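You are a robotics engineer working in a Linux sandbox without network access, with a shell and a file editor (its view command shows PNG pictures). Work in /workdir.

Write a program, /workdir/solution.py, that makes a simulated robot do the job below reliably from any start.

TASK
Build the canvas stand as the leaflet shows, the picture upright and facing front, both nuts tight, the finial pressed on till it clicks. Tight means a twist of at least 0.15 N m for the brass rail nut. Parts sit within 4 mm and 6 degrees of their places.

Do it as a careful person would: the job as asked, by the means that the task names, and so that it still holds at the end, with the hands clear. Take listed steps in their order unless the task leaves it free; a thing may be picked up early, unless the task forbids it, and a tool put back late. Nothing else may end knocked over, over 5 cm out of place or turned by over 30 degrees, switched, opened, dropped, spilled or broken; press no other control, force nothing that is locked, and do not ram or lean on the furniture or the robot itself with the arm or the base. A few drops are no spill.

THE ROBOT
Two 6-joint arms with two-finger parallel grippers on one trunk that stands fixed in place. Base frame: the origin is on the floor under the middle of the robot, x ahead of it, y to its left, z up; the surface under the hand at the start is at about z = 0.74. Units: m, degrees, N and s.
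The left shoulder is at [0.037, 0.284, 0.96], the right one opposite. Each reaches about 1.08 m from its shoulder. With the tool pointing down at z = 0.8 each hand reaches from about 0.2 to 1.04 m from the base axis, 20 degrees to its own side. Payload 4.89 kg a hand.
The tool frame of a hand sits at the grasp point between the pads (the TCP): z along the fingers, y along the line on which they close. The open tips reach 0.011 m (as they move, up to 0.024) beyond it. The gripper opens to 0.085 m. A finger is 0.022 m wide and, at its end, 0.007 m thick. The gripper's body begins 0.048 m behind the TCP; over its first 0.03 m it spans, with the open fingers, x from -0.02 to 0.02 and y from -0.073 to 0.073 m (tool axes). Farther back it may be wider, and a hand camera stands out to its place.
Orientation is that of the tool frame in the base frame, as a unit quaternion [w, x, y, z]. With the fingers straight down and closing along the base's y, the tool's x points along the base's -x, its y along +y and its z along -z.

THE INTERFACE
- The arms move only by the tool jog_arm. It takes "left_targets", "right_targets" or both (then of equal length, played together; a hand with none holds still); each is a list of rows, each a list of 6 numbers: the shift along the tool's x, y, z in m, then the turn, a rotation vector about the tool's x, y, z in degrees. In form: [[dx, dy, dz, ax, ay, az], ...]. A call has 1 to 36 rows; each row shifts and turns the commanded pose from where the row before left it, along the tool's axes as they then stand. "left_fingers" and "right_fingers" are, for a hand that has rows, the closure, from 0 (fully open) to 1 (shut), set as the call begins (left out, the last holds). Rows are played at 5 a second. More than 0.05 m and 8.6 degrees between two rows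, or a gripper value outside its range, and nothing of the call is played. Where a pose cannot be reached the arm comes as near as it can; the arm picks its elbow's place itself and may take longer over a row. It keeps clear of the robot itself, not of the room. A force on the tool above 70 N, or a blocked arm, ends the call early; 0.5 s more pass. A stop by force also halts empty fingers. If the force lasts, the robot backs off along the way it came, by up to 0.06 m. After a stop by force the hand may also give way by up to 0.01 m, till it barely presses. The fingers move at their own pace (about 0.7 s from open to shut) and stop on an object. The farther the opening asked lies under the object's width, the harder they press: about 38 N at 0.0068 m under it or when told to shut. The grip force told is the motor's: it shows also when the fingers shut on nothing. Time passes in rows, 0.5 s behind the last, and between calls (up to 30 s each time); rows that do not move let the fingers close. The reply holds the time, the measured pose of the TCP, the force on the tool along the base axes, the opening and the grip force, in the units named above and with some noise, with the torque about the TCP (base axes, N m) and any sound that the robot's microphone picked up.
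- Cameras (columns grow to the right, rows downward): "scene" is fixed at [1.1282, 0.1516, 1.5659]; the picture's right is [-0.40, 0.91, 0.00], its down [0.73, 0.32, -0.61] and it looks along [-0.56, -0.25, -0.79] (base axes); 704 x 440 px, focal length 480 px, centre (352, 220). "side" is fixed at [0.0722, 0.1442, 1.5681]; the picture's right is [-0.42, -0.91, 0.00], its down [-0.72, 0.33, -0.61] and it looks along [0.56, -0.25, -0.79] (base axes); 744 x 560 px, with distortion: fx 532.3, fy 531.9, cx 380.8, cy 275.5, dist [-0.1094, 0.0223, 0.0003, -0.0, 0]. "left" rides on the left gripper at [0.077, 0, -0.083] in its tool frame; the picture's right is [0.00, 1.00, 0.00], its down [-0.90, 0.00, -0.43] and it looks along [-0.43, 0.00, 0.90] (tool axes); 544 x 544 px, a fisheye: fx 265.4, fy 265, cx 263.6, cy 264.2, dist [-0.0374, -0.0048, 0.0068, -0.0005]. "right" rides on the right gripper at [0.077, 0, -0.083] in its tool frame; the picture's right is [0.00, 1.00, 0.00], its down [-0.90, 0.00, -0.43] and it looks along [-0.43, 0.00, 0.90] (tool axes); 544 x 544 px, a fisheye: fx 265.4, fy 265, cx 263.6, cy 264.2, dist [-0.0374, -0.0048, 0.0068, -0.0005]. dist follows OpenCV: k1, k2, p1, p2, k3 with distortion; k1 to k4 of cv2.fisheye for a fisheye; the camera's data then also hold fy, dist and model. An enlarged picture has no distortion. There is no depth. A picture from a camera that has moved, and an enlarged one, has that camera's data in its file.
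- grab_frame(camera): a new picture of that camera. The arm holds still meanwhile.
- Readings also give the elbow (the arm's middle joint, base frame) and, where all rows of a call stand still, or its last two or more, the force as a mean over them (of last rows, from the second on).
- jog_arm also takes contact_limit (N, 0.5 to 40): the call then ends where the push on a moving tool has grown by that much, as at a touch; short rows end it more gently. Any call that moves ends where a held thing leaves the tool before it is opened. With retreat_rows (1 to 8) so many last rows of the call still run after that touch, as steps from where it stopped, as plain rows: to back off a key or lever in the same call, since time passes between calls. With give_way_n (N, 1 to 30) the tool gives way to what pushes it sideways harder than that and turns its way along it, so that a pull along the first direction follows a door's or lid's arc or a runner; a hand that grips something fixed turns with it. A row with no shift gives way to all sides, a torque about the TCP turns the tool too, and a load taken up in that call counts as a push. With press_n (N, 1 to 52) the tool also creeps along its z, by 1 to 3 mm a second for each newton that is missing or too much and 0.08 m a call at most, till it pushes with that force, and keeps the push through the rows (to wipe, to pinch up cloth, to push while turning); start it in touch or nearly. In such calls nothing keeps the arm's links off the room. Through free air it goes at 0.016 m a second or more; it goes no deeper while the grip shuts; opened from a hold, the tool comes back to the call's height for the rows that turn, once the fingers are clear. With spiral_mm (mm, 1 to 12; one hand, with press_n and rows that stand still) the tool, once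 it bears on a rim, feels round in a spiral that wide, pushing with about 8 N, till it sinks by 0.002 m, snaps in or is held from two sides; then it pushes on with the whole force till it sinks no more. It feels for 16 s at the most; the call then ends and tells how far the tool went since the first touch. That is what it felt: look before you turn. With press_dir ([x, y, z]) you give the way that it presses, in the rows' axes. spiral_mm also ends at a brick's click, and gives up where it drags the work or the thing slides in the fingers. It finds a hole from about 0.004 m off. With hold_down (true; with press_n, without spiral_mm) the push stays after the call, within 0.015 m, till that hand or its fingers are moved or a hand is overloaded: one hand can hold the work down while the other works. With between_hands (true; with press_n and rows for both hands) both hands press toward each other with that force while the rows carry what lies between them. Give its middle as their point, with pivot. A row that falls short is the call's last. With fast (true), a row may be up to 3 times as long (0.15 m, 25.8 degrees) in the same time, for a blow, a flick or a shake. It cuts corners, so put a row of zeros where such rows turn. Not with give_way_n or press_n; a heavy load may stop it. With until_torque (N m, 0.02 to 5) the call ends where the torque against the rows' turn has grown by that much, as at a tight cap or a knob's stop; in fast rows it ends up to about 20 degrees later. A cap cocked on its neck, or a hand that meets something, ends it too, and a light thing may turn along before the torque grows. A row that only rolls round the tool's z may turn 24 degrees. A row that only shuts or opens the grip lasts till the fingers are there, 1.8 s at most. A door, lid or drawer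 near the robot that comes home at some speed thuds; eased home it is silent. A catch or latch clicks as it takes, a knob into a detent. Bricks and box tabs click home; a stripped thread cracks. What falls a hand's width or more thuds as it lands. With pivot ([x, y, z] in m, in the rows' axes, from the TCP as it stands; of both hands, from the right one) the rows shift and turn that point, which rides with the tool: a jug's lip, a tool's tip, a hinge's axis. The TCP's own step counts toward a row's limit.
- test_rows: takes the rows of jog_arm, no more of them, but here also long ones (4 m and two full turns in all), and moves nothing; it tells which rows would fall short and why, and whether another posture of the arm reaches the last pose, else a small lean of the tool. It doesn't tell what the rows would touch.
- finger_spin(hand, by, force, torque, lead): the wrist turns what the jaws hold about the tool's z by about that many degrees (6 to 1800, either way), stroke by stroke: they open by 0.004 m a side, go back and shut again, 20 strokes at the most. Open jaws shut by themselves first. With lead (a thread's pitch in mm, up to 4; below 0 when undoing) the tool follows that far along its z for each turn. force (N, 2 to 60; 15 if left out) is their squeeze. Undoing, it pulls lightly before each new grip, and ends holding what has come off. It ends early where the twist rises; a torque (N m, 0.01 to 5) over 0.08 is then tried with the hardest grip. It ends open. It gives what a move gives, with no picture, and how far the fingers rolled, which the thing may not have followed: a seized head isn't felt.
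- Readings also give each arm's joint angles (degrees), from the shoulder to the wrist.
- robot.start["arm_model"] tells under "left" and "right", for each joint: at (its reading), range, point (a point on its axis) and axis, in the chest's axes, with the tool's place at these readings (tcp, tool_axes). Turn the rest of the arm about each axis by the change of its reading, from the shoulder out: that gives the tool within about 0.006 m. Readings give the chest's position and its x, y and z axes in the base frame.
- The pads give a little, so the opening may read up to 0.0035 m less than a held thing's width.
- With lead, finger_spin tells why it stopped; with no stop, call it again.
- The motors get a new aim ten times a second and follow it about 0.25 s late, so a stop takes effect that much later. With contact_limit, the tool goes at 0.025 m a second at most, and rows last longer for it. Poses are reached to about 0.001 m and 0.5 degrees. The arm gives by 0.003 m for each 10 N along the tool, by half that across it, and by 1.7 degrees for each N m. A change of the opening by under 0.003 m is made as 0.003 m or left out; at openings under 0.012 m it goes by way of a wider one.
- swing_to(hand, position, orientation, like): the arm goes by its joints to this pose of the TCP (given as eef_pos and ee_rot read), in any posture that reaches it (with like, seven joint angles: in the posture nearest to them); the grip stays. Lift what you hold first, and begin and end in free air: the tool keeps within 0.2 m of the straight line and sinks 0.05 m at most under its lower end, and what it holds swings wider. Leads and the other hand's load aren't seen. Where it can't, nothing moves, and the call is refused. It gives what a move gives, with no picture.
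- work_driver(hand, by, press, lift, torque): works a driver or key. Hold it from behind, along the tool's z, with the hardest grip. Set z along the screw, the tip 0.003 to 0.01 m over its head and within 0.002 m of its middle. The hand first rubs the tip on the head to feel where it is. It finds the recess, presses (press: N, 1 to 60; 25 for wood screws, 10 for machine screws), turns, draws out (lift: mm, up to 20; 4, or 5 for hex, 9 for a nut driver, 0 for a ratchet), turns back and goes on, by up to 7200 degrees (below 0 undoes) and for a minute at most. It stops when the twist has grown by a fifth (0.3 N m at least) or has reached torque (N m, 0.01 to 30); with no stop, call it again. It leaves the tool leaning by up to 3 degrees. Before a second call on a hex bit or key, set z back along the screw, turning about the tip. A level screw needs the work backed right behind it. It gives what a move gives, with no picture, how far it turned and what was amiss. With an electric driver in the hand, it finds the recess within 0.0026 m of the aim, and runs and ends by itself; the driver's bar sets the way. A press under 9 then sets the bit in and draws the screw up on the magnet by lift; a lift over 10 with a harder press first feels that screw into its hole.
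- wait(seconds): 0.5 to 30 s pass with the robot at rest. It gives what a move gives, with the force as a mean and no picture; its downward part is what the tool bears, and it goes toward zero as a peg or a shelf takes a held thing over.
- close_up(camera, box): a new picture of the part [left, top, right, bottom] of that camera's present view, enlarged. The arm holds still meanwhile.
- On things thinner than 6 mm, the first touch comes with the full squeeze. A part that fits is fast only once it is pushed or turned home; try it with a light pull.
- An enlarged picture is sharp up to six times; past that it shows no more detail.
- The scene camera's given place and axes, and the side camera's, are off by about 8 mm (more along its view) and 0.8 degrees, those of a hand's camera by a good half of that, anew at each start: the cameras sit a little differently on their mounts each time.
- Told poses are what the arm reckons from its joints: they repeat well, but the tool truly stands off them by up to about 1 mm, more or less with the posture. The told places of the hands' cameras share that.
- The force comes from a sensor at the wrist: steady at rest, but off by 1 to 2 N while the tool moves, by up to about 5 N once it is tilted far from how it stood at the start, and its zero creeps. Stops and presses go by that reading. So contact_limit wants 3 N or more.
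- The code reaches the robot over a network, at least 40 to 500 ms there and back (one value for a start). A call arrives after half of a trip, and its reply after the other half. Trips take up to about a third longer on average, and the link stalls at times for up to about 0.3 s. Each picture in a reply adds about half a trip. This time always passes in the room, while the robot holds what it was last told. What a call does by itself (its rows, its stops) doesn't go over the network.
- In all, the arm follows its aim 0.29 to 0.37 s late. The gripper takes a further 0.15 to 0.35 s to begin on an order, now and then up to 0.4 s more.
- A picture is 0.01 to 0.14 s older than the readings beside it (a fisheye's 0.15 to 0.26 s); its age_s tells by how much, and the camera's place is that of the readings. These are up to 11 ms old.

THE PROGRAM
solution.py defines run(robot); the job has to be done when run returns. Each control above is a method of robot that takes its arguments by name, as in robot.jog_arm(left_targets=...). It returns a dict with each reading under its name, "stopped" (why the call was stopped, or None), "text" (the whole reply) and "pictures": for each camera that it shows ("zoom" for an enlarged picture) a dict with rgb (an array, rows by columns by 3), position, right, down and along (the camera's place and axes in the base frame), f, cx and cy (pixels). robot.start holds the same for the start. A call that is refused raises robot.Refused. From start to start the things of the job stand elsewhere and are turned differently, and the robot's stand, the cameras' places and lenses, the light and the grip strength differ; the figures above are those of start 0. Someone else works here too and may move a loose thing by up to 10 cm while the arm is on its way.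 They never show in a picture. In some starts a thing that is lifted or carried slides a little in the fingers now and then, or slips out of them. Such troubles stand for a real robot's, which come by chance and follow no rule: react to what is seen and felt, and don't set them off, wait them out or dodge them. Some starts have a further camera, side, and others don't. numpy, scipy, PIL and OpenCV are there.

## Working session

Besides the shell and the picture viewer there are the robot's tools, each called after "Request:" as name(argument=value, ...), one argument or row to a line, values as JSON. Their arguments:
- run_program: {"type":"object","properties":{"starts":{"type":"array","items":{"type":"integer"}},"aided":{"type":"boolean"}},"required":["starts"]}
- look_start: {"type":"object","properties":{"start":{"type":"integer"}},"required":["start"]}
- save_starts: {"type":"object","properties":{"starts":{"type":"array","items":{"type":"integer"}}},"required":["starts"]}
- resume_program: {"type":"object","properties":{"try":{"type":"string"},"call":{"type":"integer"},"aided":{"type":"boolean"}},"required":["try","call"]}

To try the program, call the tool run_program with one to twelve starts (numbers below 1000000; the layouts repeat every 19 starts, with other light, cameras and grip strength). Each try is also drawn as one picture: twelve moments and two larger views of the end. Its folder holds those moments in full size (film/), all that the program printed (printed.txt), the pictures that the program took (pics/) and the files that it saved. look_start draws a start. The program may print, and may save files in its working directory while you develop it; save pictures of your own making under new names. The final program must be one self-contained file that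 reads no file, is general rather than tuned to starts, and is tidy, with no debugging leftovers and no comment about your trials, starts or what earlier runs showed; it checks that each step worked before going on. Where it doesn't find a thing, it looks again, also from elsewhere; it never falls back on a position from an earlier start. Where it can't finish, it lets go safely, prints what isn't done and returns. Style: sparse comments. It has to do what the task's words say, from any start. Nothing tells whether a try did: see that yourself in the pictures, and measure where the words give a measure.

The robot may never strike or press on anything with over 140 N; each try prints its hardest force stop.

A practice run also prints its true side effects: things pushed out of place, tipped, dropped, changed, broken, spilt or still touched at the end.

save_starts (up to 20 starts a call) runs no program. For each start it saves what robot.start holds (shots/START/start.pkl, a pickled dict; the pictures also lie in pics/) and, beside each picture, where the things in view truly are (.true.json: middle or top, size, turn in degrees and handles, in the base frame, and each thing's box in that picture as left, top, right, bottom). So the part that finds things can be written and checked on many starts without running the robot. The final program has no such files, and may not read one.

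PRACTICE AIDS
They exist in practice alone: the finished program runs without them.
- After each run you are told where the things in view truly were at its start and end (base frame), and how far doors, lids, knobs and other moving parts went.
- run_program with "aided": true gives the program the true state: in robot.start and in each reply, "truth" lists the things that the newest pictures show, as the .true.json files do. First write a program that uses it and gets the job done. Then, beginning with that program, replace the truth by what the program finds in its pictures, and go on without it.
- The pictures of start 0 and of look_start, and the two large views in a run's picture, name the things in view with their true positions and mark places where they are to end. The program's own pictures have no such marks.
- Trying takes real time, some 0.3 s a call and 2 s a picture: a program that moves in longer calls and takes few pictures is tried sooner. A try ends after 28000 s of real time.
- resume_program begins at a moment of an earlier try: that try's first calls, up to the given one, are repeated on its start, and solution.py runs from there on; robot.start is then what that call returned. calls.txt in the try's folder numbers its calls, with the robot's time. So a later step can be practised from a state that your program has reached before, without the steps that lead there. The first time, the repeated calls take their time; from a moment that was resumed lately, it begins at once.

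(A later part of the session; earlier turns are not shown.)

```bash
cd /workdir && cat src/c_arm.py
```

```text
# The arms: kinematics, clearance, routes and moves

DOWN = np.diag([-1.0, 1, -1])
MOUNT = frame((76.8, 0, -83), heading(180, 64.5), -heading(0, 25.5))
JOINT_RANGE = np.array([[-55, 72], [-70, 105], [10, 158], [-58, 265], [12, 168], [-170, 170]])
JOINT_LEVER = np.array([12, 12, 8, 5, 5, 3])
LINK_RADII = np.array([62, 58, 62, 48, 42, 42, 42])


class Arm(Body):
    def __init__(self, cell, name, side):
        super().__init__(SAME)
        self.cell, self.name, self.side = cell, name, side
        self.lens = Body(MOUNT, self)
        self.fisheye = cell.robot.start['pictures'][name]
        self.held, self.grasp, self.source, self.trim, self.bumps = None, None, None, SAME, []
        self.base = np.array([60.0, 420 * side, 960])
        self.read(cell.robot.start)
        self.rest, self.trail = np.array([-35.0, 0, 75, 75, 90, 0]), [self.q]

    def read(self, reply):
        w, x, y, z = reply[self.name + '_ee_rot']
        self.T = shift(*np.multiply(reply[self.name + '_eef_pos'], 1000))
        self.T[:3, :3] = Rotation.from_quat([x, y, z, w]).as_matrix()
        self.T = self.T @ self.trim
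        self.q = np.delete(reply[self.name + '_joint angles'], 2)
        self.width = reply[self.name + '_gripper_width'] * 1000
        self.squeeze = reply[self.name + '_grasp_force']
        self.force = np.array(reply[self.name + '_ft_force'])

    def posture(self, q):
        """The tool poses and the ends of the links for rows of joint angles."""
        q, s = np.atleast_2d(q), self.side
        pan = about(2, -s * q[:, 0])
        out = s * pan[:, :, 1]
        elbow = self.base + 425 * (pan @ about(1, q[:, 1]))[:, :, 2]
        wrist = elbow + 392 * (pan @ about(1, q[:, 1] + q[:, 2]))[:, :, 2]
        F = pan @ about(1, q[:, 1] + q[:, 2] - q[:, 3])
        knuckle = wrist - 134 * out
        hand = knuckle + 100 * F[:, :, 0]
        T = np.tile(SAME, (len(q), 1, 1))
        T[:, :3, :3] = F @ about(0, s * (q[:, 4] - 90)) @ about(2, s * q[:, 5]) @ DOWN
        z = T[:, :3, 2]
        T[:, :3, 3] = hand + 242 * z
        links = [(self.base - 165 * out, self.base + out), (self.base - 138 * out, elbow - 138 * out),
                 (elbow - 165 * out, elbow + 15 * out), (elbow, wrist), (wrist + 25 * out, knuckle),
                 (knuckle - 25 * F[:, :, 0], hand), (hand - 30 * z, hand + 40 * z)]
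        return T, np.moveaxis(np.array(links), 2, 0)

    def solve(self, T):
        """Rows of joint angles for tool poses, NaN where there are none."""
        T, s = np.reshape(T, (-1, 4, 4)), self.side
        hand = T[:, :3, 3] - 242 * T[:, :3, 2] - self.base
        with np.errstate(invalid='ignore'):
            pan = np.degrees(np.arctan2(hand[:, 1], hand[:, 0]) + np.arcsin(s * 134 / norm(hand[:, :2], axis=1)))
            back = about(2, -pan)
            R, hand = back @ T[:, :3, :3] @ DOWN, (back @ hand[:, :, None])[:, :, 0]
            pitch = np.arctan2(R[:, 0, 2], R[:, 2, 2])
            x, z = hand[:, 0] - 100 * np.cos(pitch), hand[:, 2] + 100 * np.sin(pitch)
            bend = np.arccos((x ** 2 + z ** 2 - 425 ** 2 - 392 ** 2) / (2 * 425 * 392))
            lean = np.arctan2(x, z) - np.arctan2(392 * np.sin(bend), 425 + 392 * np.cos(bend))
            q = np.c_[-s * pan, np.degrees(np.c_[lean, bend, lean + bend - pitch,
                                                 np.pi / 2 - s * np.arcsin(np.clip(R[:, 1, 2], -1, 1)),
                                                 s * np.arctan2(R[:, 1, 0], R[:, 1, 1])])]
            q[:, 3] = (q[:, 3] + 77) % 360 - 77
            q[~((q >= JOINT_RANGE[:, 0]) & (q <= JOINT_RANGE[:, 1])).all(1)] = np.nan
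        return q

    def solids(self, q=None, width=None):
        T, links = self.posture(self.q if q is None else q)
        rods = [rod(a - 0.7 * r * unit(b - a), b + 0.7 * r * unit(b - a), r) for (a, b), r in zip(links[0], LINK_RADII)]
        return rods + [s.at(self.T if q is None else T[0]) for s in gripper(self.width if width is None else width)]

    def bulk(self, q=None):
        """What the other arm has to keep out of."""
        load = self.held.solids(self.posture(self.q if q is None else q)[0][0] @ self.held.T) if self.held else []
        return [Solid(s.T, s.half + 22, s.round) for s in self.solids(q) + load]

    def outline(self):
        """Balls that fill the hand and what it holds."""
        balls = gripper_balls(round(self.width))
        if self.held:
            load = self.held.shape.balls
            return np.r_[balls, np.c_[carry(self.held.T, load[:, :3]), load[:, 3]]]
        return balls

    def room(self, q, balls, solids):
        """The gap to the solids, less a reserve for the links; far below zero for rows without a posture."""
        q = np.atleast_2d(q)
        gaps, ok = np.full(len(q), -99.0), np.isfinite(q).all(1)
        if not ok.any():
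            return gaps
        T, links = self.posture(q[ok])
        hand = balls[:, :3] @ T[:, :3, :3].transpose(0, 2, 1) + T[:, None, :3, 3]
        spots = [(k, t) for k, n in enumerate((0, 10, 5, 12, 6, 5, 4)) for t in np.linspace(0.2 * (k == 1), 1, n)]
        k, t = np.array(spots).T
        k = k.astype(int)
        arm = links[:, k, 0] + t[:, None] * (links[:, k, 1] - links[:, k, 0])
        gap = clearance(solids, np.concatenate([hand, arm], 1), np.r_[balls[:, 3], LINK_RADII[k] + 10])
        for k in range(4):
            a, d = links[:, k, :1], links[:, k, 1:] - links[:, k, :1]
            rel = hand[:, ::3] - a
            rel -= d * np.clip((rel * d).sum(2, keepdims=True) / (d * d).sum(2, keepdims=True), 0, 1)
            gap = np.minimum(gap, (norm(rel, axis=2) - balls[::3, 3]).min(1) - LINK_RADII[k] - 30)
        gaps[ok] = np.min([gap] + [norm((q[ok] - bump) * JOINT_LEVER, axis=1) - 50 for bump in self.bumps], 0)
        return gaps

    def effort(self, q):
        """Grows near the ends of the joints' ranges."""
        spare = np.minimum(q - JOINT_RANGE[:, 0], JOINT_RANGE[:, 1] - q)
        return (np.maximum(1 - spare / 18, 0) ** 2).sum(-1)

    def load_at(self, q):
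        """Where the middle of the held part is for rows of joint angles."""
        return self.posture(q)[0][:, :3] @ np.r_[carry(self.held.T, self.held.shape.middle), 1]

    def low_postures(self, ends, rng, count=150):
        """Postures between the ends that have the held part just over the table."""
        places, turns = (np.interp(rng.uniform(-0.4, 1.4, (count, 1)), (0, 1), (0, 1)) for _ in range(2))
        first, last = self.load_at(ends)
        middles = rng.normal(first + places * (last - first), 60)
        middles[:, 2] = self.cell.table.T[2, 3] + rng.uniform(50, 150 + self.held.shape.radius, count)
        q = ends[0] + turns * (ends[1] - ends[0])
        return self.solve(moved(self.posture(q)[0], middles - self.load_at(q)))

    def route(self, goal):
        """Straight legs through the joints' space, as roomy as they can be had. A part is carried low over the mat."""
        balls, solids = self.outline(), self.cell.obstacles(self.held) + self.cell.other(self).bulk()
        ends = np.array([self.q, goal])
        slack = self.room(ends, balls, solids)

        def free(q):
            away = norm((q[:, None] - ends) * JOINT_LEVER, axis=2)
            return self.room(q, balls, solids) >= np.minimum((slack - 2 + 0.08 * away).min(1), margin)

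        def between(a, b):
            return np.linspace(a, b, 2 + int(norm((b - a) * JOINT_LEVER) / 12))

        lifted = self.solve([backed(moved(T, up * Z), back) for T in self.posture(ends)[0]
                             for up in (0, 50, 130, 250) for back in (0, 60, 150) if up or back])
        rng = np.random.default_rng(0)
        for count, margin in ((0, 20), (30, 20), (30, 12), (150, 12), (150, 7)):
            mix = rng.dirichlet((0.6, 0.6, 0.6), count) @ np.r_[ends, [self.rest]]
            near = moved(self.posture(ends)[0][:, None] @ twist(rng.normal(0, (70, 70, 70, 18, 18, 30), (count, 6))), 60 * Z)
            nodes = np.r_[lifted, self.trail[-10:], [self.rest], self.solve(near), np.clip(rng.normal(mix, 18), *JOINT_RANGE.T)]
            nodes = np.r_[nodes, self.low_postures(ends, rng)] if self.held else nodes
            nodes = np.r_[ends, nodes[free(nodes)]]
            p = self.posture(nodes)[0][:, :3, 3]
            steps = np.abs(nodes[:, None] - nodes)
            cost = np.maximum(norm(p[:, None] - p, axis=2) / 42, steps.max(2) / 8) + steps.sum(2) / 60 + 1.5
            if self.held:
                passed = [nodes[:, None] + t * (nodes - nodes[:, None]) for t in (0.03, 0.35, 0.65, 0.97)]
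                cost *= sum(self.cell.hazard(self.load_at(q.reshape(-1, 6))).reshape(cost.shape) for q in passed)
            proven = set()
            for _ in range(60 + 2 * count):
                before = shortest_path(cost, indices=1, return_predecessors=True)[1]
                if before[0] < 0:
                    break
                path = [0]
                while path[-1] != 1:
                    path.append(before[path[-1]])
                for i, j in zip(path, path[1:]):
                    if (i, j) not in proven and not free(between(nodes[i], nodes[j])).all():
                        cost[i, j] = cost[j, i] = 0
                        break
                    proven.add((i, j))
                else:
                    return [between(nodes[i], nodes[j]) for i, j in zip(path, path[1:])]
        raise NoWay('no free way for the %s arm' % self.name)

    def call(self, tool, **arguments):
        reply = self.cell.call(tool, **arguments)
        if self.held and reply['stopped'] and 'contact_limit' not in arguments:
            self.cell.call('wait', seconds=0.5)
        if self.held and (self.width < self.grasp.width - 4.5 or self.squeeze < 4):
            self.held.put(self.held.pose, self.cell.table)
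            self.held = None
            raise Slipped('the part left the fingers')
        return reply

    def play(self, poses, **options):
        """Goes through the poses, a row each, and tells whether it was stopped."""
        rows = [(offset(a, b) * np.repeat([0.001, 1], 3)).tolist() for a, b in zip([self.T] + poses, poses)]
        return any(self.call('jog_arm', **{self.name + '_targets': rows[i:i + 36]}, **options)['stopped']
                   for i in range(0, len(rows), 36))

    def line(self, goal, step=25, settle=0, **options):
        v = offset(self.T, goal)
        count = int(np.ceil(max(norm(v[:3]) / step, norm(v[3:]) / min(7, step / 2), 1)))
        return self.play([self.T @ twist(v * k / count) for k in range(1, count + 1)] + [goal] * settle, **options)

    def nudge(self, v, step=25, **options):
        return self.line(moved(self.T, v), step, **options)

    def travel(self, q, settle=2):
        if not np.isfinite(q).all():
            raise Trouble('a place is beyond the %s arm' % self.name)
        for _ in range(2):
            if np.abs(self.q - q).max() < 1:
                return
            poses = [self.T]
            for leg in self.route(q):
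                fine = self.posture(np.linspace(leg[0], leg[-1], 2 * len(leg)))[0]
                for T, ahead in zip(fine, fine[1:]):
                    v = offset(poses[-1], ahead)
                    if norm(v[:3]) > 46 or norm(v[3:]) > 8.3:
                        poses.append(T)
                poses += [fine[-1]] * 2
                self.trail.append(leg[0])
            if self.play(poses[1:] + poses[-1:] * (settle - 1)) or norm(self.force) > 17:
                self.bumps.append(self.q)
                reached = np.argmin([norm(offset(self.T, T)) for T in poses])
                for T in poses[:reached][:-6:-1]:
                    self.line(T)
                raise Trouble('the %s arm met something on its way' % self.name)
        if np.abs(self.q - q).max() > 3:
            raise Trouble('the %s arm did not get where it was sent' % self.name)

    def window(self, points):
        """The box of the fisheye picture whose enlargement shows the points."""
        p = carry(inv(self.lens.pose), points)
        xy = np.clip(p[:, :2] / np.maximum(p[:, 2:], 0.3 * norm(p[:, :2], axis=1, keepdims=True)), -1.4, 1.4)
        half = np.clip(np.ptp(xy, axis=0).max() / 2, 0.18, 1.1)
        middle = np.clip((xy.min(0) + xy.max(0)) / 2, half - 1.4, 1.4 - half)
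        corners, c = middle + half * np.array([[[-1, -1], [-1, 1], [1, -1], [1, 1]]]), self.fisheye
        K = np.array([[c['f'], 0, c['cx']], [0, c['fy'], c['cy']], [0, 0, 1]])
        u, v = cv2.fisheye.distortPoints(corners, K, np.array(c['dist'], float))[0].T
        edges = u[:2].max(), v[::2].max(), u[2:].min(), v[1::2].min()
        return [int(np.clip(e, 0, size)) for e, size in zip(edges, 2 * c['rgb'].shape[1::-1])]

    def fingers(self, width):
        closure = float(np.clip(1 - width / 85.5, 0, 1))
        self.call('jog_arm', **{self.name + '_targets': [[0] * 6], self.name + '_fingers': closure})
```

```bash
cd /workdir && cat src/d_vision.py
```

```text
# Vision: the parts' edges are matched to enlarged pictures of the hand cameras

Match = namedtuple('Match', 'points across outward miss weight good')
Score = namedtuple('Score', 'share worst count')
UNKNOWN = 0.3


def facing(edges, eye):
    """Which edge samples show from the eye, given in the part's frame; also for rows of eyes."""
    far = norm(eye - edges[:, :3].mean(0), axis=-1, keepdims=True)
    f1, f2 = (eye @ n.T - (n * edges[:, :3]).sum(1) for n in (edges[:, 6:9], edges[:, 9:12]))
    return np.where(edges[:, 12] > 0, (f1 > 0) != (f2 > 0), np.maximum(f1, f2) > 0.15 * far)


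def hidden(eye, points, solids, grow):
    out = np.zeros(len(points), bool)
    if len(points):
        middle = points.mean(0)
        spread, ray = norm(points - middle, axis=1).max(), middle - eye
        for solid in solids:
            rel = solid.T[:3, 3] - eye
            if norm(rel - ray * np.clip(rel @ ray / (ray @ ray), 0, 1)) < spread + norm(solid.half) + 2:
                out |= solid.entry(eye, points, grow) < 1
    return out


class View:
    def __init__(self, arm, picture, tools, hands):
        """tools maps each arm to its tool pose at that moment, and hands lists the robot's solids."""
        self.arm, self.tools, self.hands = arm, tools, hands
        self.told = frame(np.multiply(picture['position'], 1000), picture['along'], picture['down']) @ inv(MOUNT)
        tools[arm].T = self.told
        self.f, self.centre = picture['f'], np.array([picture['cx'], picture['cy']]) - 0.5
        self.rgb = cv2.GaussianBlur(np.asarray(picture['rgb'], np.float32), (0, 0), 1.0)
        self.size = np.array(self.rgb.shape[1::-1])
        self.slopes = [cv2.Sobel(self.rgb, cv2.CV_32F, *d, scale=1 / 8) for d in ((1, 0), (0, 1))]
        self.faint = 0.8 + 2.2 * np.median(norm(self.slopes[0][::3, ::3], axis=2))

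    @property
    def camera(self):
        return self.tools[self.arm].T @ self.arm.lens.T

    def project(self, points):
        p = carry(inv(self.camera), points)
        return self.centre + self.f * p[..., :2] / np.maximum(p[..., 2:], 1e-3)

    def inside(self, uv, border=0):
        return ((uv >= border) & (uv <= self.size - 1 - border)).all(-1)

    def sample(self, image, points, outside=0):
        uv = self.project(points)
        u, v = np.moveaxis(np.clip(uv + 0.5, 0, self.size - 1).astype(int), -1, 0)
        return np.where(self.inside(uv).T, image[v, u].T, outside).T

    def blue(self):
        """Where the picture has the mat's colour."""
        r, g, b = np.moveaxis(self.rgb, 2, 0)
        return (b - r > 0.05 * (r + b + 10)) & (g > r + 0.2 * (b - r)) & (b > g) & (b > 60)

    def visible(self, thing, around):
        T, eye = thing.chain(self.tools)[-1][1], self.camera[:3, 3]
        edges = thing.shape.edges[facing(thing.shape.edges, carry(inv(T), eye))]
        edges = edges[self.inside(self.project(carry(T, edges[:, :3])), 6)]
        points = carry(T, edges[:, :3])
        others = [s for t in around if t is not thing for s in t.solids(t.chain(self.tools)[-1][1])]
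        return edges[~(hidden(eye, points, thing.solids(T), -0.6) | hidden(eye, points, others, 0.3)
                       | hidden(eye, points, self.hands, 1.5))]

    def match(self, T, edges, reach):
        """For each edge sample, the nearest like edge in the picture within reach."""
        points = carry(T, edges[:, :3])
        along = edges[:, 3:6] @ T[:3, :3].T
        across = unit(np.cross(points - self.camera[:3, 3], along))
        uv = self.project(points)
        tangent = unit(self.project(points + 0.1 * along) - uv)
        normal = tangent[:, ::-1] * [1, -1]
        scale = 10 * ((self.project(points + 0.1 * across) - uv) * normal).sum(1)
        span = np.maximum(reach * np.abs(scale), 2.5)[:, None]
        pitch = np.maximum(span / 16, 0.5)
        steps = np.arange(-17, 18) * pitch
        grid = (uv[:, None] + steps[..., None] * normal[:, None]).astype(np.float32)
        gx, gy = (sum(cv2.remap(g, grid + k * tangent[:, None].astype(np.float32), None, cv2.INTER_LINEAR)
                      for k in (-1.5, 0, 1.5)) / 3 for g in self.slopes)
        nx, ny = normal.T[:, :, None, None]
        strength, skew = norm(gx * nx + gy * ny, axis=2), norm(gy * nx - gx * ny, axis=2)
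        a, b, c = strength[:, :-2], strength[:, 1:-1], strength[:, 2:]
        steps = steps[:, 1:-1]
        peak = (b >= a) & (b > c) & (b > self.faint) & (b > 1.6 * skew[:, 1:-1]) & (np.abs(steps) <= span)
        appeal = peak * np.sqrt(np.minimum(b, 12 * self.faint)) * np.exp(-1.2 * (steps / span) ** 2)
        best = np.arange(len(edges)), appeal.argmax(1)
        a, b, c, found = a[best], b[best], c[best], peak[best]
        miss = (steps[best] + 0.5 * pitch[:, 0] * (a - c) / np.minimum(a - 2 * b + c, -1e-6)) * found / scale
        weight = found * np.minimum(b / (3 * self.faint), 1) / (0.3 ** 2 + (0.6 / scale) ** 2)
        outward = np.clip(((edges[:, 6:9] + edges[:, 9:12]) @ T[:3, :3].T * across).sum(1), -1, 1)
        return Match(points, across, outward, miss, weight, found & (np.abs(miss) < np.hypot(0.5, 1.0 / scale)))

    def prepare(self, known):
        """Maps the depth of the known things, and the distance to the edges, by direction, that they don't account for."""
        gx, gy = self.slopes
        xx, yy, xy = (gx * gx).sum(2), (gy * gy).sum(2), (gx * gy).sum(2)
        angle, strength = 0.5 * np.arctan2(2 * xy, xx - yy), np.sqrt(np.hypot(xx - yy, 2 * xy))
        parts = [np.int16(40 * strength * f(angle)) for f in (np.cos, np.sin)]
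        edges, solids = cv2.Canny(*parts, 50 * self.faint, 80 * self.faint, L2gradient=True), list(self.hands)
        for thing in known:
            T = thing.chain(self.tools)[-1][1]
            solids += thing.solids(T)
            shown = self.visible(thing, ())
            ends = [self.project(carry(T, shown[:, :3] + s * shown[:, 3:6])) for s in (-5, 5)]
            cv2.polylines(edges, list(np.stack(ends, 1).round().astype(np.int32)), False, 0, 5)
        pixels = np.stack(np.meshgrid(*(np.arange(1, n + 3, 4) for n in self.size)), -1)
        rays = carry(self.camera, np.pad((pixels.reshape(-1, 2) - self.centre) / self.f, ((0, 0), (0, 1)), constant_values=1))
        self.depth = np.min([s.entry(self.camera[:3, 3], rays) for s in solids], 0).reshape(pixels.shape[:2])
        self.inland = cv2.distanceTransform(np.uint8(self.blue()), cv2.DIST_L2, 3)
        sector = np.degrees(angle) + 90
        self.field = np.array([cv2.distanceTransform(
            np.uint8((edges == 0) | (np.abs((sector - 22.5 * k + 90) % 180 - 90) > 20)), cv2.DIST_L2, 3) for k in range(8)])

    def rate(self, edges, poses, tolerance):
        """For each pose, about the share of the edges that the picture bears out."""
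        edges, M = edges.astype(np.float32), (inv(self.camera) @ poses)[:, :3].astype(np.float32)
        p, t = M[:, :, :3] @ edges[:, :3].T + M[:, :, 3:], M[:, :, :3] @ edges[:, 3:6].T
        depth = np.maximum(p[:, 2], 1)
        x, y = p[:, 0] / depth, p[:, 1] / depth
        sector = np.rint(np.arctan2(t[:, 1] - y * t[:, 2], t[:, 0] - x * t[:, 2]) * (8 / np.pi)).astype(np.int32) % 8
        u, v = (np.rint(c + self.f * w).astype(np.int32) for c, w in zip(self.centre.tolist(), (x, y)))
        i, j = np.clip(v, 0, self.size[1] - 1), np.clip(u, 0, self.size[0] - 1)
        unknown = (i != v) | (j != u) | (depth > self.depth[i // 4, j // 4] + 6)
        worth = np.where(unknown, UNKNOWN, np.maximum(1 - self.field[sector, i, j] * depth / (self.f * tolerance), 0))
        shown = facing(edges, -(M[:, None, :, 3] @ M[:, :, :3])[:, 0])
        return (worth * shown).sum(1) / (np.maximum(shown.sum(1), 0.7 * (edges[:, 12] == 0).sum()) + 1)

    def off_mat(self, points, poses):
        """The poses that put few of the points where the mat shows."""
        misses = np.zeros(len(poses))
        for point in points:
            misses += self.sample(self.inland, poses[:, :3, :3] @ point + poses[:, :3, 3]) > 1.5
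            poses, misses = poses[misses <= 0.25 * len(points)], misses[misses <= 0.25 * len(points)]
        return poses


def cells(points):
    """The indices of 2 mm cells in a map of 2 m square that wraps round."""
    return np.rint(points[..., :2] / 2).astype(np.int32) @ np.int32([1000, 1])


class Relief:
    """The heights of things over the table."""

    def __init__(self, things, level):
        self.heights = np.zeros(1000 ** 2, np.float32)
        for solid in (s for t in things for s in t.solids()):
            points = grid(box(*np.c_[solid.corners().min(0) - 2, solid.corners().max(0) + 2][:2], (level, level)), 2)
            tops = 1e6 * (1 - solid.entry(points[0] + 1e6 * Z, points))
            self.heights[cells(points)] = np.maximum(self.heights[cells(points)], tops)

    def placements(self, shape, rest, spots, yaws, perched):
        """For each yaw, how a part turned like rest comes to lie on the spots; on other things too if perched."""
        balls = np.r_[some(shape.balls[shape.balls[:, 3] > 0], 28), some(shape.balls[shape.balls[:, 3] == 0], 12)]
        points, middle = carry(rest, balls[:, :3]), carry(rest, shape.middle)
        rises = np.array([0, 4, -4, 8, -8, 13, -13, 20, -20, 30, -30, 45, -45])
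        slopes = np.array(list(itertools.product(*(rises[np.abs(rises) < 0.8 * r] / r for r in np.abs(points).max(0)[:2]))))
        tilts = np.array([frame(middle, (-a, -b, 1), Y) for a, b in slopes]) @ shift(*-middle) @ rest
        for yaw in yaws:
            R = turn(0, 0, yaw)
            needs = self.heights[cells(spots)[:, None] + cells(carry(R, points))] - np.float32(points[:, 2] - balls[:, 3]).clip(0)
            raised = needs.max(1) > 2
            poses = [moved(np.tile(R @ rest, ((~raised).sum(), 1, 1)), spots[~raised])]
            if perched:
                needs = np.ascontiguousarray(needs[raised].T)
                lifts = np.array([(needs - np.float32(points[:, :2] @ slope)[:, None]).max(0) for slope in slopes])
                poses.append(moved((R @ tilts)[lifts.argmin(0)], spots[raised] + np.outer(lifts.min(0), Z)))
            yield np.concatenate(poses)


def likeliest(views, shape, edges, poses, tolerance, keep):
    """The poses that the views bear out best, and their ratings."""
    ratings, middles = np.zeros(len(poses)), poses[:, :3, :3] @ shape.middle + poses[:, :3, 3]
    for view in views:
        shown = np.flatnonzero(view.inside(view.project(middles), -shape.radius / 2))
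        for i in range(0, len(shown), 1000):
            ratings[shown[i:i + 1000]] += view.rate(edges, poses[shown[i:i + 1000]], tolerance) - UNKNOWN
    order = np.argsort(-ratings)[:keep]
    return poses[order], ratings[order]


def search(views, shape, rest, spots, relief, perched, pitch):
    """Distinct likely poses, with their ratings, of a part that lies like rest."""
    upward = np.maximum(shape.edges[:, 6:9] @ rest[2, :3], shape.edges[:, 9:12] @ rest[2, :3])
    edges = shape.edges[(upward > 0.3) | (shape.edges[:, 12] > 0) | (carry(rest, shape.edges[:, :3])[:, 2] > 25)]
    core, middles = some(shape.balls[shape.balls[:, 3] > 0, :3], 12), spots + carry(rest, shape.middle)
    inland = np.max([v.sample(v.inland, middles, -1) for v in views], 0)
    spots = spots[(inland >= 0) & (inland < (15 + 25 * perched if shape.warm else np.inf))]
    steps = 1 if not shape.spins and abs(rest[2, 2]) > 0.99 else 4 * int(np.clip(shape.radius / pitch, 6, 45))
    kept, distinct = [], []
    for poses in relief.placements(shape, rest, spots, np.arange(steps) * 360 / steps, perched):
        for view in views * shape.warm:
            poses = view.off_mat(core, poses)
        kept.append(likeliest(views, shape, edges[:40 if shape.spins else 150], poses, 2 * pitch, 5000 // steps)[0])
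    for pose, rating in zip(*likeliest(views, shape, edges, np.concatenate(kept), 1.3 * pitch, 600)):
        marks = carry(pose, [shape.middle + shape.radius / 3 * e for e in (Z, -Z, Y)[:2 + (shape.spins == 1)]])
        if len(distinct) < 12 and all(norm(marks - m, axis=1).max() > 3 * pitch for _, _, m in distinct):
            distinct.append((rating, pose, marks))
    return [found[:2] for found in distinct]


class Knob:
    """Lets a fit move a body about a pivot; sigma holds the likely shifts and turns along the pivot's axes."""

    def __init__(self, body, sigma, pivot=SAME, start=None):
        self.body, self.sigma, self.pivot = body, np.maximum(sigma, 1e-3), pivot
        self.start = body.T if start is None else start

    def value(self):
        return offset(self.start @ self.pivot, self.body.T @ self.pivot)

    def limit(self, times):
        self.body.T = self.start @ self.pivot @ twist(np.clip(self.value(), -times * self.sigma, times * self.sigma)) @ inv(self.pivot)

    def add(self, v):
        self.body.T = self.body.T @ self.pivot @ twist(v) @ inv(self.pivot)


def lying(thing, play=8, lift=0.5, tilt=0.1):
    """The knob of a part that goes on lying as it does."""
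    shape, T = thing.shape, thing.T
    middle = carry(T, shape.middle)
    spin = 0 if not shape.spins and abs(T[2, 2]) > 0.9 else np.degrees(play / shape.radius)
    level = shift(*middle[:2], thing.level) @ turn(*np.degrees(np.cross(T[:3, :3] @ thing.up, Z))) @ shift(*-middle) @ T
    return Knob(thing, [play, play, lift, tilt, tilt, spin], inv(T) @ shift(*middle), level)


def propped(thing, play=3):
    """The knob of a part that lies on something else."""
    shape = thing.shape
    levers = np.array([norm(np.cross(shape.corners - shape.middle, axis), axis=1).max() for axis in (X, Y, Z)])
    return Knob(thing, play * np.r_[1, 1, 1, np.degrees(0.7 / levers) * [1, 1, bool(shape.spins)]], shift(*shape.middle))


def spot(views, knob, span=3):
    """The place of the knob's thing in prepared views, roughly, where it may be too far off for a fit."""
    thing, rng = knob.body, np.random.default_rng(0)
    edges, T = thing.shape.edges[:250], thing.T
    for scale, tolerance in ((span, 6), (span / 4, 3)):
        tried = T @ knob.pivot @ twist(rng.uniform(-scale, scale, (2000, 6)) * knob.sigma) @ inv(knob.pivot)
        parents = [thing.chain(v.tools)[-2][1] for v in views]
        T = tried[np.argmax(sum(v.rate(edges, P @ tried, tolerance) for v, P in zip(views, parents)))]
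    return T


def fit(views, things, knobs, around, reaches=(4, 3, 2, 1.3, 0.9, 0.9)):
    """Turns the knobs till the things' edges lie on the pictures' edges, and scores each thing.

    Each thing may look a little swollen, so that its size in a picture is not taken for its distance.
    """
    columns = {k.body: (slice(6 * i, 6 * i + 6), k) for i, k in enumerate(knobs)}
    sigma = np.concatenate([k.sigma for k in knobs] + [[0.3] * len(things)])
    for n, reach in enumerate(reaches):
        if n % 3 == 0:
            shown = [(v, t, v.visible(t, around)) for v in views for t in things]
        blocks = []
        for view, thing, edges in shown:
            if len(edges) < 3:
                continue
            m = view.match(thing.chain(view.tools)[-1][1], edges, reach)
            J = np.zeros((len(edges), len(sigma)))
            J[:, things.index(thing) - len(things)] = m.outward
            for sign, body in ((1, thing), (-1, view.arm.lens)):
                for link, T in body.chain(view.tools):
                    if link in columns:
                        F = T @ columns[link][1].pivot
                        spin = np.radians(np.cross(m.points - F[:3, 3], m.across))
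                        J[:, columns[link][0]] += sign * np.c_[m.across @ F[:3, :3], spin @ F[:3, :3]]
            blocks.append((J, m.miss, m.weight, m.good, np.full(len(J), things.index(thing))))
        if not blocks:
            return {thing: Score(0, 0, 0) for thing in things}
        J, miss, weight, good, owner = map(np.concatenate, zip(*blocks))
        prior, change = np.concatenate([k.value() for k in knobs] + [[0] * len(things)]), np.zeros(len(sigma))
        for width in (0.7, 0.5, 0.4, 0.3, 0.3):
            w = weight / (1 + ((miss - J @ change) / (width * max(reach, 1.5))) ** 2) ** 2
            change = np.linalg.solve(J.T @ (J * w[:, None]) + np.diag(sigma ** -2), J.T @ (w * miss) - prior / sigma ** 2)
        for where, knob in columns.values():
            knob.add(change[where])
    scores = {}
    for i, thing in enumerate(things):
        mine, worst = owner == i, 1.0
        if thing in columns and (columns[thing][1].sigma > 1.4).any():
            where, knob = columns[thing]
            A = (J[mine, where] * knob.sigma / knob.sigma[:3].max())[:, knob.sigma > 1.4]
            worst = eigh(A[good[mine]].T @ A[good[mine]], A.T @ A + 0.3 * np.eye(A.shape[1]), eigvals_only=True)[0]
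        scores[thing] = Score(good[mine].sum() / (mine.sum() + 8), worst, good[mine].sum())
    return scores


def sure(score):
    return bool(score.share > 0.5 and score.count > 18)


def plain(score):
    """Whether a match is good enough to go by where nothing was expected."""
    return bool(score.share > 0.56 and score.worst > 0.38 and score.count > 20)


def refit(views, knobs, around, starts=()):
    """Fits the first knob's thing from where it is, and, unless that is plainly right, from other starts too."""
    knob, thing = knobs[0], knobs[0].body
    begin, results = [k.body.T for k in knobs], []
    leaps = [thing.T @ knob.pivot @ twist(s * v) @ inv(knob.pivot) for v in np.diag(knob.sigma)[knob.sigma > 1.4] for s in (2, -2)]
    for n, start in enumerate([thing.T, *starts, *leaps]):
        for k, T in zip(knobs, [start] + begin[1:]):
            k.body.T = T
        score = fit(views, [thing], knobs, around)[thing]
        results.append((score.share + 0.3 * min(score.worst, 0.5) + 0.05 * (n == 0), score, [k.body.T for k in knobs]))
        if score.share > 0.7 and score.worst > 0.5:
            break
    _, score, ends = max(results, key=lambda r: r[0])
    for k, T in zip(knobs, ends if sure(score) else begin):
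        k.body.T = T
    return score
```

```bash
cd /workdir && cat src/e_cell.py
```

```text
# The work place: what is known to be where, and how it is found

ROBOT = [box((-150, 180), (-600, 600), (0, 790)), rod((0, 0, 700), (0, 0, 1800), 70), box((-900, -260), (-2000, 2000), (0, 3000))]
LOOSE = ('ledge', 'mast', 'rail', 'upright', 'upright', 'clamp', 'pot', 'nut', 'nut', 'finial', 'peg', 'peg', 'canvas')
WORK_AREA = box((170, 1100), (-600, 500), (-1, 1))


def along(way):
    """The wish to look from that side."""
    return lambda ways, tools: 4 * (1 - ways @ unit(way))


class Cell:
    def __init__(self, robot):
        self.robot = robot
        self.arms = [Arm(self, 'left', 1), Arm(self, 'right', -1)]
        self.table, self.things, self.foot, self.mat = Body(shift(0, 0, 740)), [], None, WORK_AREA
        self.slack, self.snaps = [3, 3, 3, 0.5, 0.5, 0.5], 0
        self.clutter = [box((330, 1600), (-1200, 1200), (0, 280)), box((200, 1600), (-1200, 1200), (0, 195))]

    def call(self, tool, **arguments):
        try:
            reply = getattr(self.robot, tool)(**arguments)
        except self.robot.Refused as refusal:
            raise Trouble('the robot refused a call: %s' % refusal)
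        self.snaps += 'heard' in reply['text'] and 'snap' in reply['text']
        if tool != 'close_up':
            for arm in self.arms:
                arm.read(reply)
        return reply

    def other(self, arm):
        return self.arms[arm is self.arms[0]]

    def top(self, sink=0):
        return box((-2000, 2000), (-2000, 2000), (-500, -sink), self.table.T)

    def standing(self, *skip):
        return (ROBOT + [s.at(self.table.T) for s in self.clutter]
                + [s for t in self.things if t not in skip for s in t.solids()])

    @contextmanager
    def supposing(self, things):
        kept, self.things = self.things, things
        try:
            yield
        finally:
            self.things = kept

    def without(self, thing):
        return self.supposing([t for t in self.things if t is not thing])

    def obstacles(self, *skip):
        return [self.top()] + self.standing(*skip)

    def hazard(self, points):
        """How bad a fall from each point would be: worse from high up, over the stand, and near the mat's edge."""
        points = carry(inv(self.table.T), points)
        outside = Solid(self.mat.T, self.mat.half + [-30, -55, 2000], False).distance(points).clip(0)
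        over = box((-130, 130), (-70, 200), (0, 2000), self.foot.T).distance(points) < 0
        return (0.3 + points[:, 2].clip(0) / 100) * (1 + over + outside / 15)

    def look(self, *targets):
        """A picture for each pair of an arm and points."""
        tools, views = {arm: Body(arm.T) for arm in self.arms}, []
        for arm, points in targets:
            picture = self.call('close_up', camera=arm.name, box=arm.window(points))['pictures']['zoom']
            views.append(View(arm, picture, tools, arm.solids()[7:-2] + self.other(arm).solids()))
            arm.trim, arm.T = arm.trim @ inv(arm.T) @ tools[arm].T, tools[arm].T
        return views

    def vantage(self, arms, points, ranges, wish, ignore=(), beside=(), aim=14):
        """The arm and the posture from which a camera sees the points best.

        wish prices the directions and tool poses; beside lists postures of the other arm, which else is at rest.
        """
        az, el, roll, far = np.array(list(itertools.product(
            range(0, 360, 20), (10, 22, 35, 50, 65, 78, 89), range(0, 360, 30), ranges))).T
        ahead = about(2, az) @ about(1, -90 - el)
        ways, cameras = -ahead[:, :, 2], np.tile(SAME, (len(az), 1, 1))
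        cameras[:, :3, :3] = ahead @ about(2, roll) @ turn(-aim, 0, 0)[:3, :3]
        cameras[:, :3, 3] = points.mean(0) + far[:, None] * ways
        screens = [s for t in self.things if t not in ignore for s in t.solids()]
        found = []
        for arm in arms:
            tools = cameras @ inv(arm.lens.T)
            q, other = arm.solve(tools), self.other(arm)
            postures = list(beside) or [other.rest]
            cost = wish(ways, tools) + arm.effort(q) + np.abs(q - arm.q).max(1) / 150 + np.abs(far / ranges[0] - 1)
            order = np.argsort(cost)[:min(np.isfinite(cost).sum(), 1200)]
            balls, solids, here = arm.outline(), self.obstacles() + [s for p in postures for s in other.bulk(p)], []
            hiding = screens + other.solids(postures[0])
            for batch in np.array_split(order, len(order) // 60 + 1):
                for i in batch[arm.room(q[batch], balls, solids) > 24]:
                    if not here or cost[i] < min(here)[0]:
                        here.append((cost[i] + 4 * hidden(cameras[i, :3, 3], points, hiding, 1).mean(), i))
                if here and cost[batch[-1]] >= min(here)[0]:
                    break
            found += [(c, arm, q[i]) for c, i in sorted(here)[:1]]
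        if not found:
            raise NoWay('no place to look from')
        return min(found, key=lambda f: f[0])[1:]

    def make_way(self, arm, postures):
        """Sends the other arm to rest if it is near any of the arm's postures."""
        other = self.other(arm)
        if arm.room(postures, arm.outline(), other.bulk()).min() < 20:
            other.travel(other.rest)

    def go(self, arm, q, settle=2):
        """Moves the arm, after sending one or both to rest if there is no way otherwise."""
        for parked in ([], [self.other(arm)], [arm, self.other(arm)]):
            try:
                for idle in parked:
                    idle.travel(idle.rest)
                self.make_way(arm, q)
                return arm.travel(q, settle)
            except NoWay:
                if len(parked) == 2:
                    raise

    def inspect(self, points, ranges, wish=along(Z), arms=None, **options):
        arm, q = self.vantage(arms or [a for a in self.arms if not a.held], points, ranges, wish, **options)
        self.go(arm, q, 3)
        return self.look((arm, points))[0]

    def locate(self, shape, views, area, known, tumbled=False, pitch=4):
        """The best match for a part in the views, as a thing with its score."""
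        spots, solids = grid(area.at(self.table.T), pitch), [s for t in known for s in t.solids()]
        layers = [(spots, [t for t in known if not t.seat and t.shape.name not in ('leaflet', 'canvas')])]
        if tumbled and shape.radius < 45 and any(t.seat for t in known):
            layers.append((spots[self.foot.solids()[0].distance(spots) < 5], [t for t in known if t.seat]))
        for view in views:
            view.prepare(known)
        rated, results = [], []
        for places, things in layers:
            relief = Relief(things, self.table.T[2, 3])
            for rest in shape.rests[:None if tumbled else 1]:
                rated += search(views, shape, rest, places, relief, tumbled, pitch)
        for _, pose in sorted(rated, key=lambda r: -r[0]):
            if clearance(solids, carry(pose, shape.balls[None, :, :3]), shape.balls[:, 3])[0] < -2 * pitch:
                continue
            thing = Thing(shape, inv(self.table.T) @ pose, self.table)
            near = [v for v in views if v.inside(v.project(thing.middle), -shape.radius / 2)]
            slack = [Knob(v.tools[v.arm], self.slack, start=v.told) for v in near]
            free = propped if thing.perched else lying
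            if thing.perched:
                thing.T = spot(near, free(thing), 2)
            score = fit(near, [thing], [free(thing)] + slack, known, pitch * np.array([1.2, 0.8, 0.5, 0.3, 0.25]))[thing]
            if 0.35 < score.share < 0.7 and shape.name in LOOSE:
                score = refit(near, [free(thing, 1.5)] + slack, known)
            if thing.perched:
                thing.settle()
            for knob in slack:
                knob.body.T = knob.start
            results.append((thing, score))
            if len(results) >= 16 or len(results) >= 5 + 3 * tumbled and any(plain(s) for _, s in results):
                break
        return max(results, key=lambda r: r[1].share + 1.5 * min(r[1].worst, 0.4) - 0.04 * r[0].perched,
                   default=(None, Score(0, 0, 0)))

    def find_landmarks(self):
        for x, y in ((620, -60), (500, -250), (750, -200), (500, 200), (800, 200)):
            view = self.inspect(patch(np.array([x, y, 740]), 400), (640, 580, 700), aim=18)
            foot, score = self.locate(SHAPES['foot'], [view], WORK_AREA, [], pitch=6)
            if score.share < 0.55:
                continue
            view = self.inspect(patch(foot.middle, 620), (640, 580, 700), aim=18)
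            near = box((-300, 300), (-300, 300), (-1, 1), shift(*foot.T[:3, 3]))
            leaflet, score = self.locate(SHAPES['leaflet'], [view], near, [foot], pitch=8)
            if score.share > 0.45 and score.worst > 0.3 and score.count > 90:
                self.foot, self.things = foot, [foot, leaflet]
                self.clutter[0] = box((-230, 300), (110, 350), (0, 270), leaflet.T)
                return view
        raise Trouble('the foot and the leaflet were not found')

    def calibrate(self):
        """Finds how the hand cameras sit, and the table's height, from views of the foot."""
        foot, views, knobs = self.foot, [], []
        points = carry(foot.pose, foot.shape.corners)
        for arm in self.arms:
            before = []
            for height in (1, 1, 0.7, 0.7, 0.7):
                def wish(ways, tools):
                    alike = [np.exp(((tools[:, :3, :3] * T[:3, :3]).sum((1, 2)) - 3) / 1.2) for T in before]
                    return 6 * np.abs(ways[:, 2] - height) + 4 * sum(alike)

                view = self.inspect(points, (330, 400, 470), wish, [arm], ignore=[foot])
                before.append(arm.T)
                knob = Knob(view.tools[arm], [6, 6, 6, 0.5, 0.5, 0.5])
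                view.prepare([])
                seen = foot.parent.pose @ spot([view], Knob(foot, [8, 8, 0, 0, 0, 0.7]))
                view.tools[arm].T = foot.pose @ inv(seen) @ view.tools[arm].T
                if fit([view], [foot], [knob], self.things, (6, 4, 3, 2, 1.3, 1))[foot].share > 0.5:
                    views.append(view)
                    knobs.append(knob)
            if sum(v.arm is arm for v in views) < 3:
                raise Trouble('the %s camera could not be calibrated' % arm.name)
        self.slack = np.array([0.5, 0.5, 0.5, 0.06, 0.06, 0.06])
        for knob in knobs:
            knob.sigma = self.slack
        knobs += [Knob(arm.lens, [4, 4, 4, 0.5, 0.5, 0.5]) for arm in self.arms]
        knobs += [Knob(self.table, [0, 0, 3, 0, 0, 0]), lying(foot, 10, 0, 0)]
        fit(views, [foot], knobs, self.things, (2, 2, 1.5, 1, 1, 0.9))

    def find_mat(self, view):
        """The stretch before the leaflet that shows enough of the mat's blue."""
        T, xs, ys = self.things[1].T, np.arange(-600, 601, 5), np.arange(-96, -600, -5)
        gain = view.sample(view.blue(), carry(self.table.T @ T, np.stack(np.meshgrid(xs, ys, [0]), -1)[:, :, 0])) - 0.25
        depth = gain[:, np.abs(xs) < 300].sum(1).cumsum().argmax()
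        x0, x1 = (5 * s * gain[:depth, len(xs) // 2::s].sum(0).cumsum().argmax() for s in (-1, 1))
        self.mat = box((x0, x1), (ys[depth], ys[0]), (-1, 1), T)

    def missing(self):
        names = list(LOOSE)
        for thing in self.things:
            if thing.shape.name in names:
                names.remove(thing.shape.name)
        return names

    def confirm(self, thing, views, tumbled):
        """Locates a find anew, with a near look from another side."""
        ways = np.array([unit(v.camera[:3, 3] - thing.middle) for v in views])
        points, ranges = np.r_[carry(thing.pose, thing.shape.corners), ball(thing.middle, 35)], 140 + thing.shape.radius * np.array([1.5, 2.2, 3])

        def wish(new, _):
            return 3 * (new @ ways.T).max(1) + 4 * np.abs(new[:, 2] - 0.7)

        with self.supposing(self.things + [thing]), suppress(NoWay):
            views = views + [self.inspect(points, ranges, wish, ignore=[thing])]
        return self.locate(thing.shape, views, box((-24, 24), (-24, 24), (-1, 1), shift(*thing.middle[:2], 0)), self.things, tumbled)

    def gather(self, views, area, tumbled=False):
        """Adds the missing parts that the views show."""
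        failed = set()
        for name in self.missing():
            if name in failed:
                continue
            thing, score = self.locate(SHAPES[name], views, area, self.things, tumbled)
            whole = thing and any(v.inside(v.project(carry(thing.pose, thing.shape.corners))).all() for v in views)
            if score.share > 0.42 and (tumbled or not whole or not plain(score)):
                thing, score = self.confirm(thing, views, tumbled)
            if plain(score):
                self.things.append(thing)
                if name == 'canvas' and not any(t.shape.name == 'block' for t in self.things):
                    self.things.append(Thing(SHAPES['block'], thing.T @ shift(0, 0, -8), self.table))
            else:
                failed.add(name)

    def sweep(self, tumbled=False, earlier=()):
        """Looks over the whole mat for the missing parts: from above, more widely, and then from the sides."""
        area = Solid(self.mat.T, self.mat.half + [70, 70, 0], False)
        for way, half, count in ((Z, 225, 4), (heading(90, 70), 420, 3), (heading(90, 55), 280, 4), (heading(180, 60), 360, 4)):
            if self.missing():
                views = [self.inspect(patch(carry(self.table.T @ area.T, (x, 0, 0)), half), (470, 420, 530), along(way), aim=18)
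                         for x in np.linspace(-1, 1, count) * (area.half[0] - 170)]
                self.gather(views, area, tumbled or way is not Z)
                if earlier:
                    self.gather(earlier, area)

    def survey(self):
        for arm in self.arms:
            arm.nudge(max(1130 - arm.T[2, 3], 0) * Z, 45)
        overview = self.find_landmarks()
        self.calibrate()
        leaflet = self.things[1]
        fit([overview], [leaflet], [lying(leaflet)], self.things, (12, 8, 5, 3, 2))
        self.find_mat(overview)
        self.sweep(earlier=[overview])
        if self.missing():
            raise Trouble('no %s was found' % self.missing()[0])
        self.fence()

    def fence(self):
        """Off the mat there may be other work: low near it, and tall farther out."""
        T, reach = self.mat.T, self.mat.half + [60, 30, 0]
        parts = [carry(inv(self.table.T @ T) @ t.pose, t.shape.corners) for t in self.things if t.shape.name in LOOSE]
        points = np.concatenate([[reach, -reach]] + [p + s * np.array([45, 25, 0]) for p in parts for s in (1, -1)])
        (x0, _, _), (x1, y, _) = points.min(0), points.max(0)
        self.clutter[1:] = [box((x0 - 600, x0), (-900, 900), (0, 70), T), box((x1, x1 + 600), (-900, 900), (0, 70), T),
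                            box((-900, 900), (y, y + 900), (0, 110), T), box((x0 - 900, x0 - 130), (-900, 900), (0, 270), T)]
```

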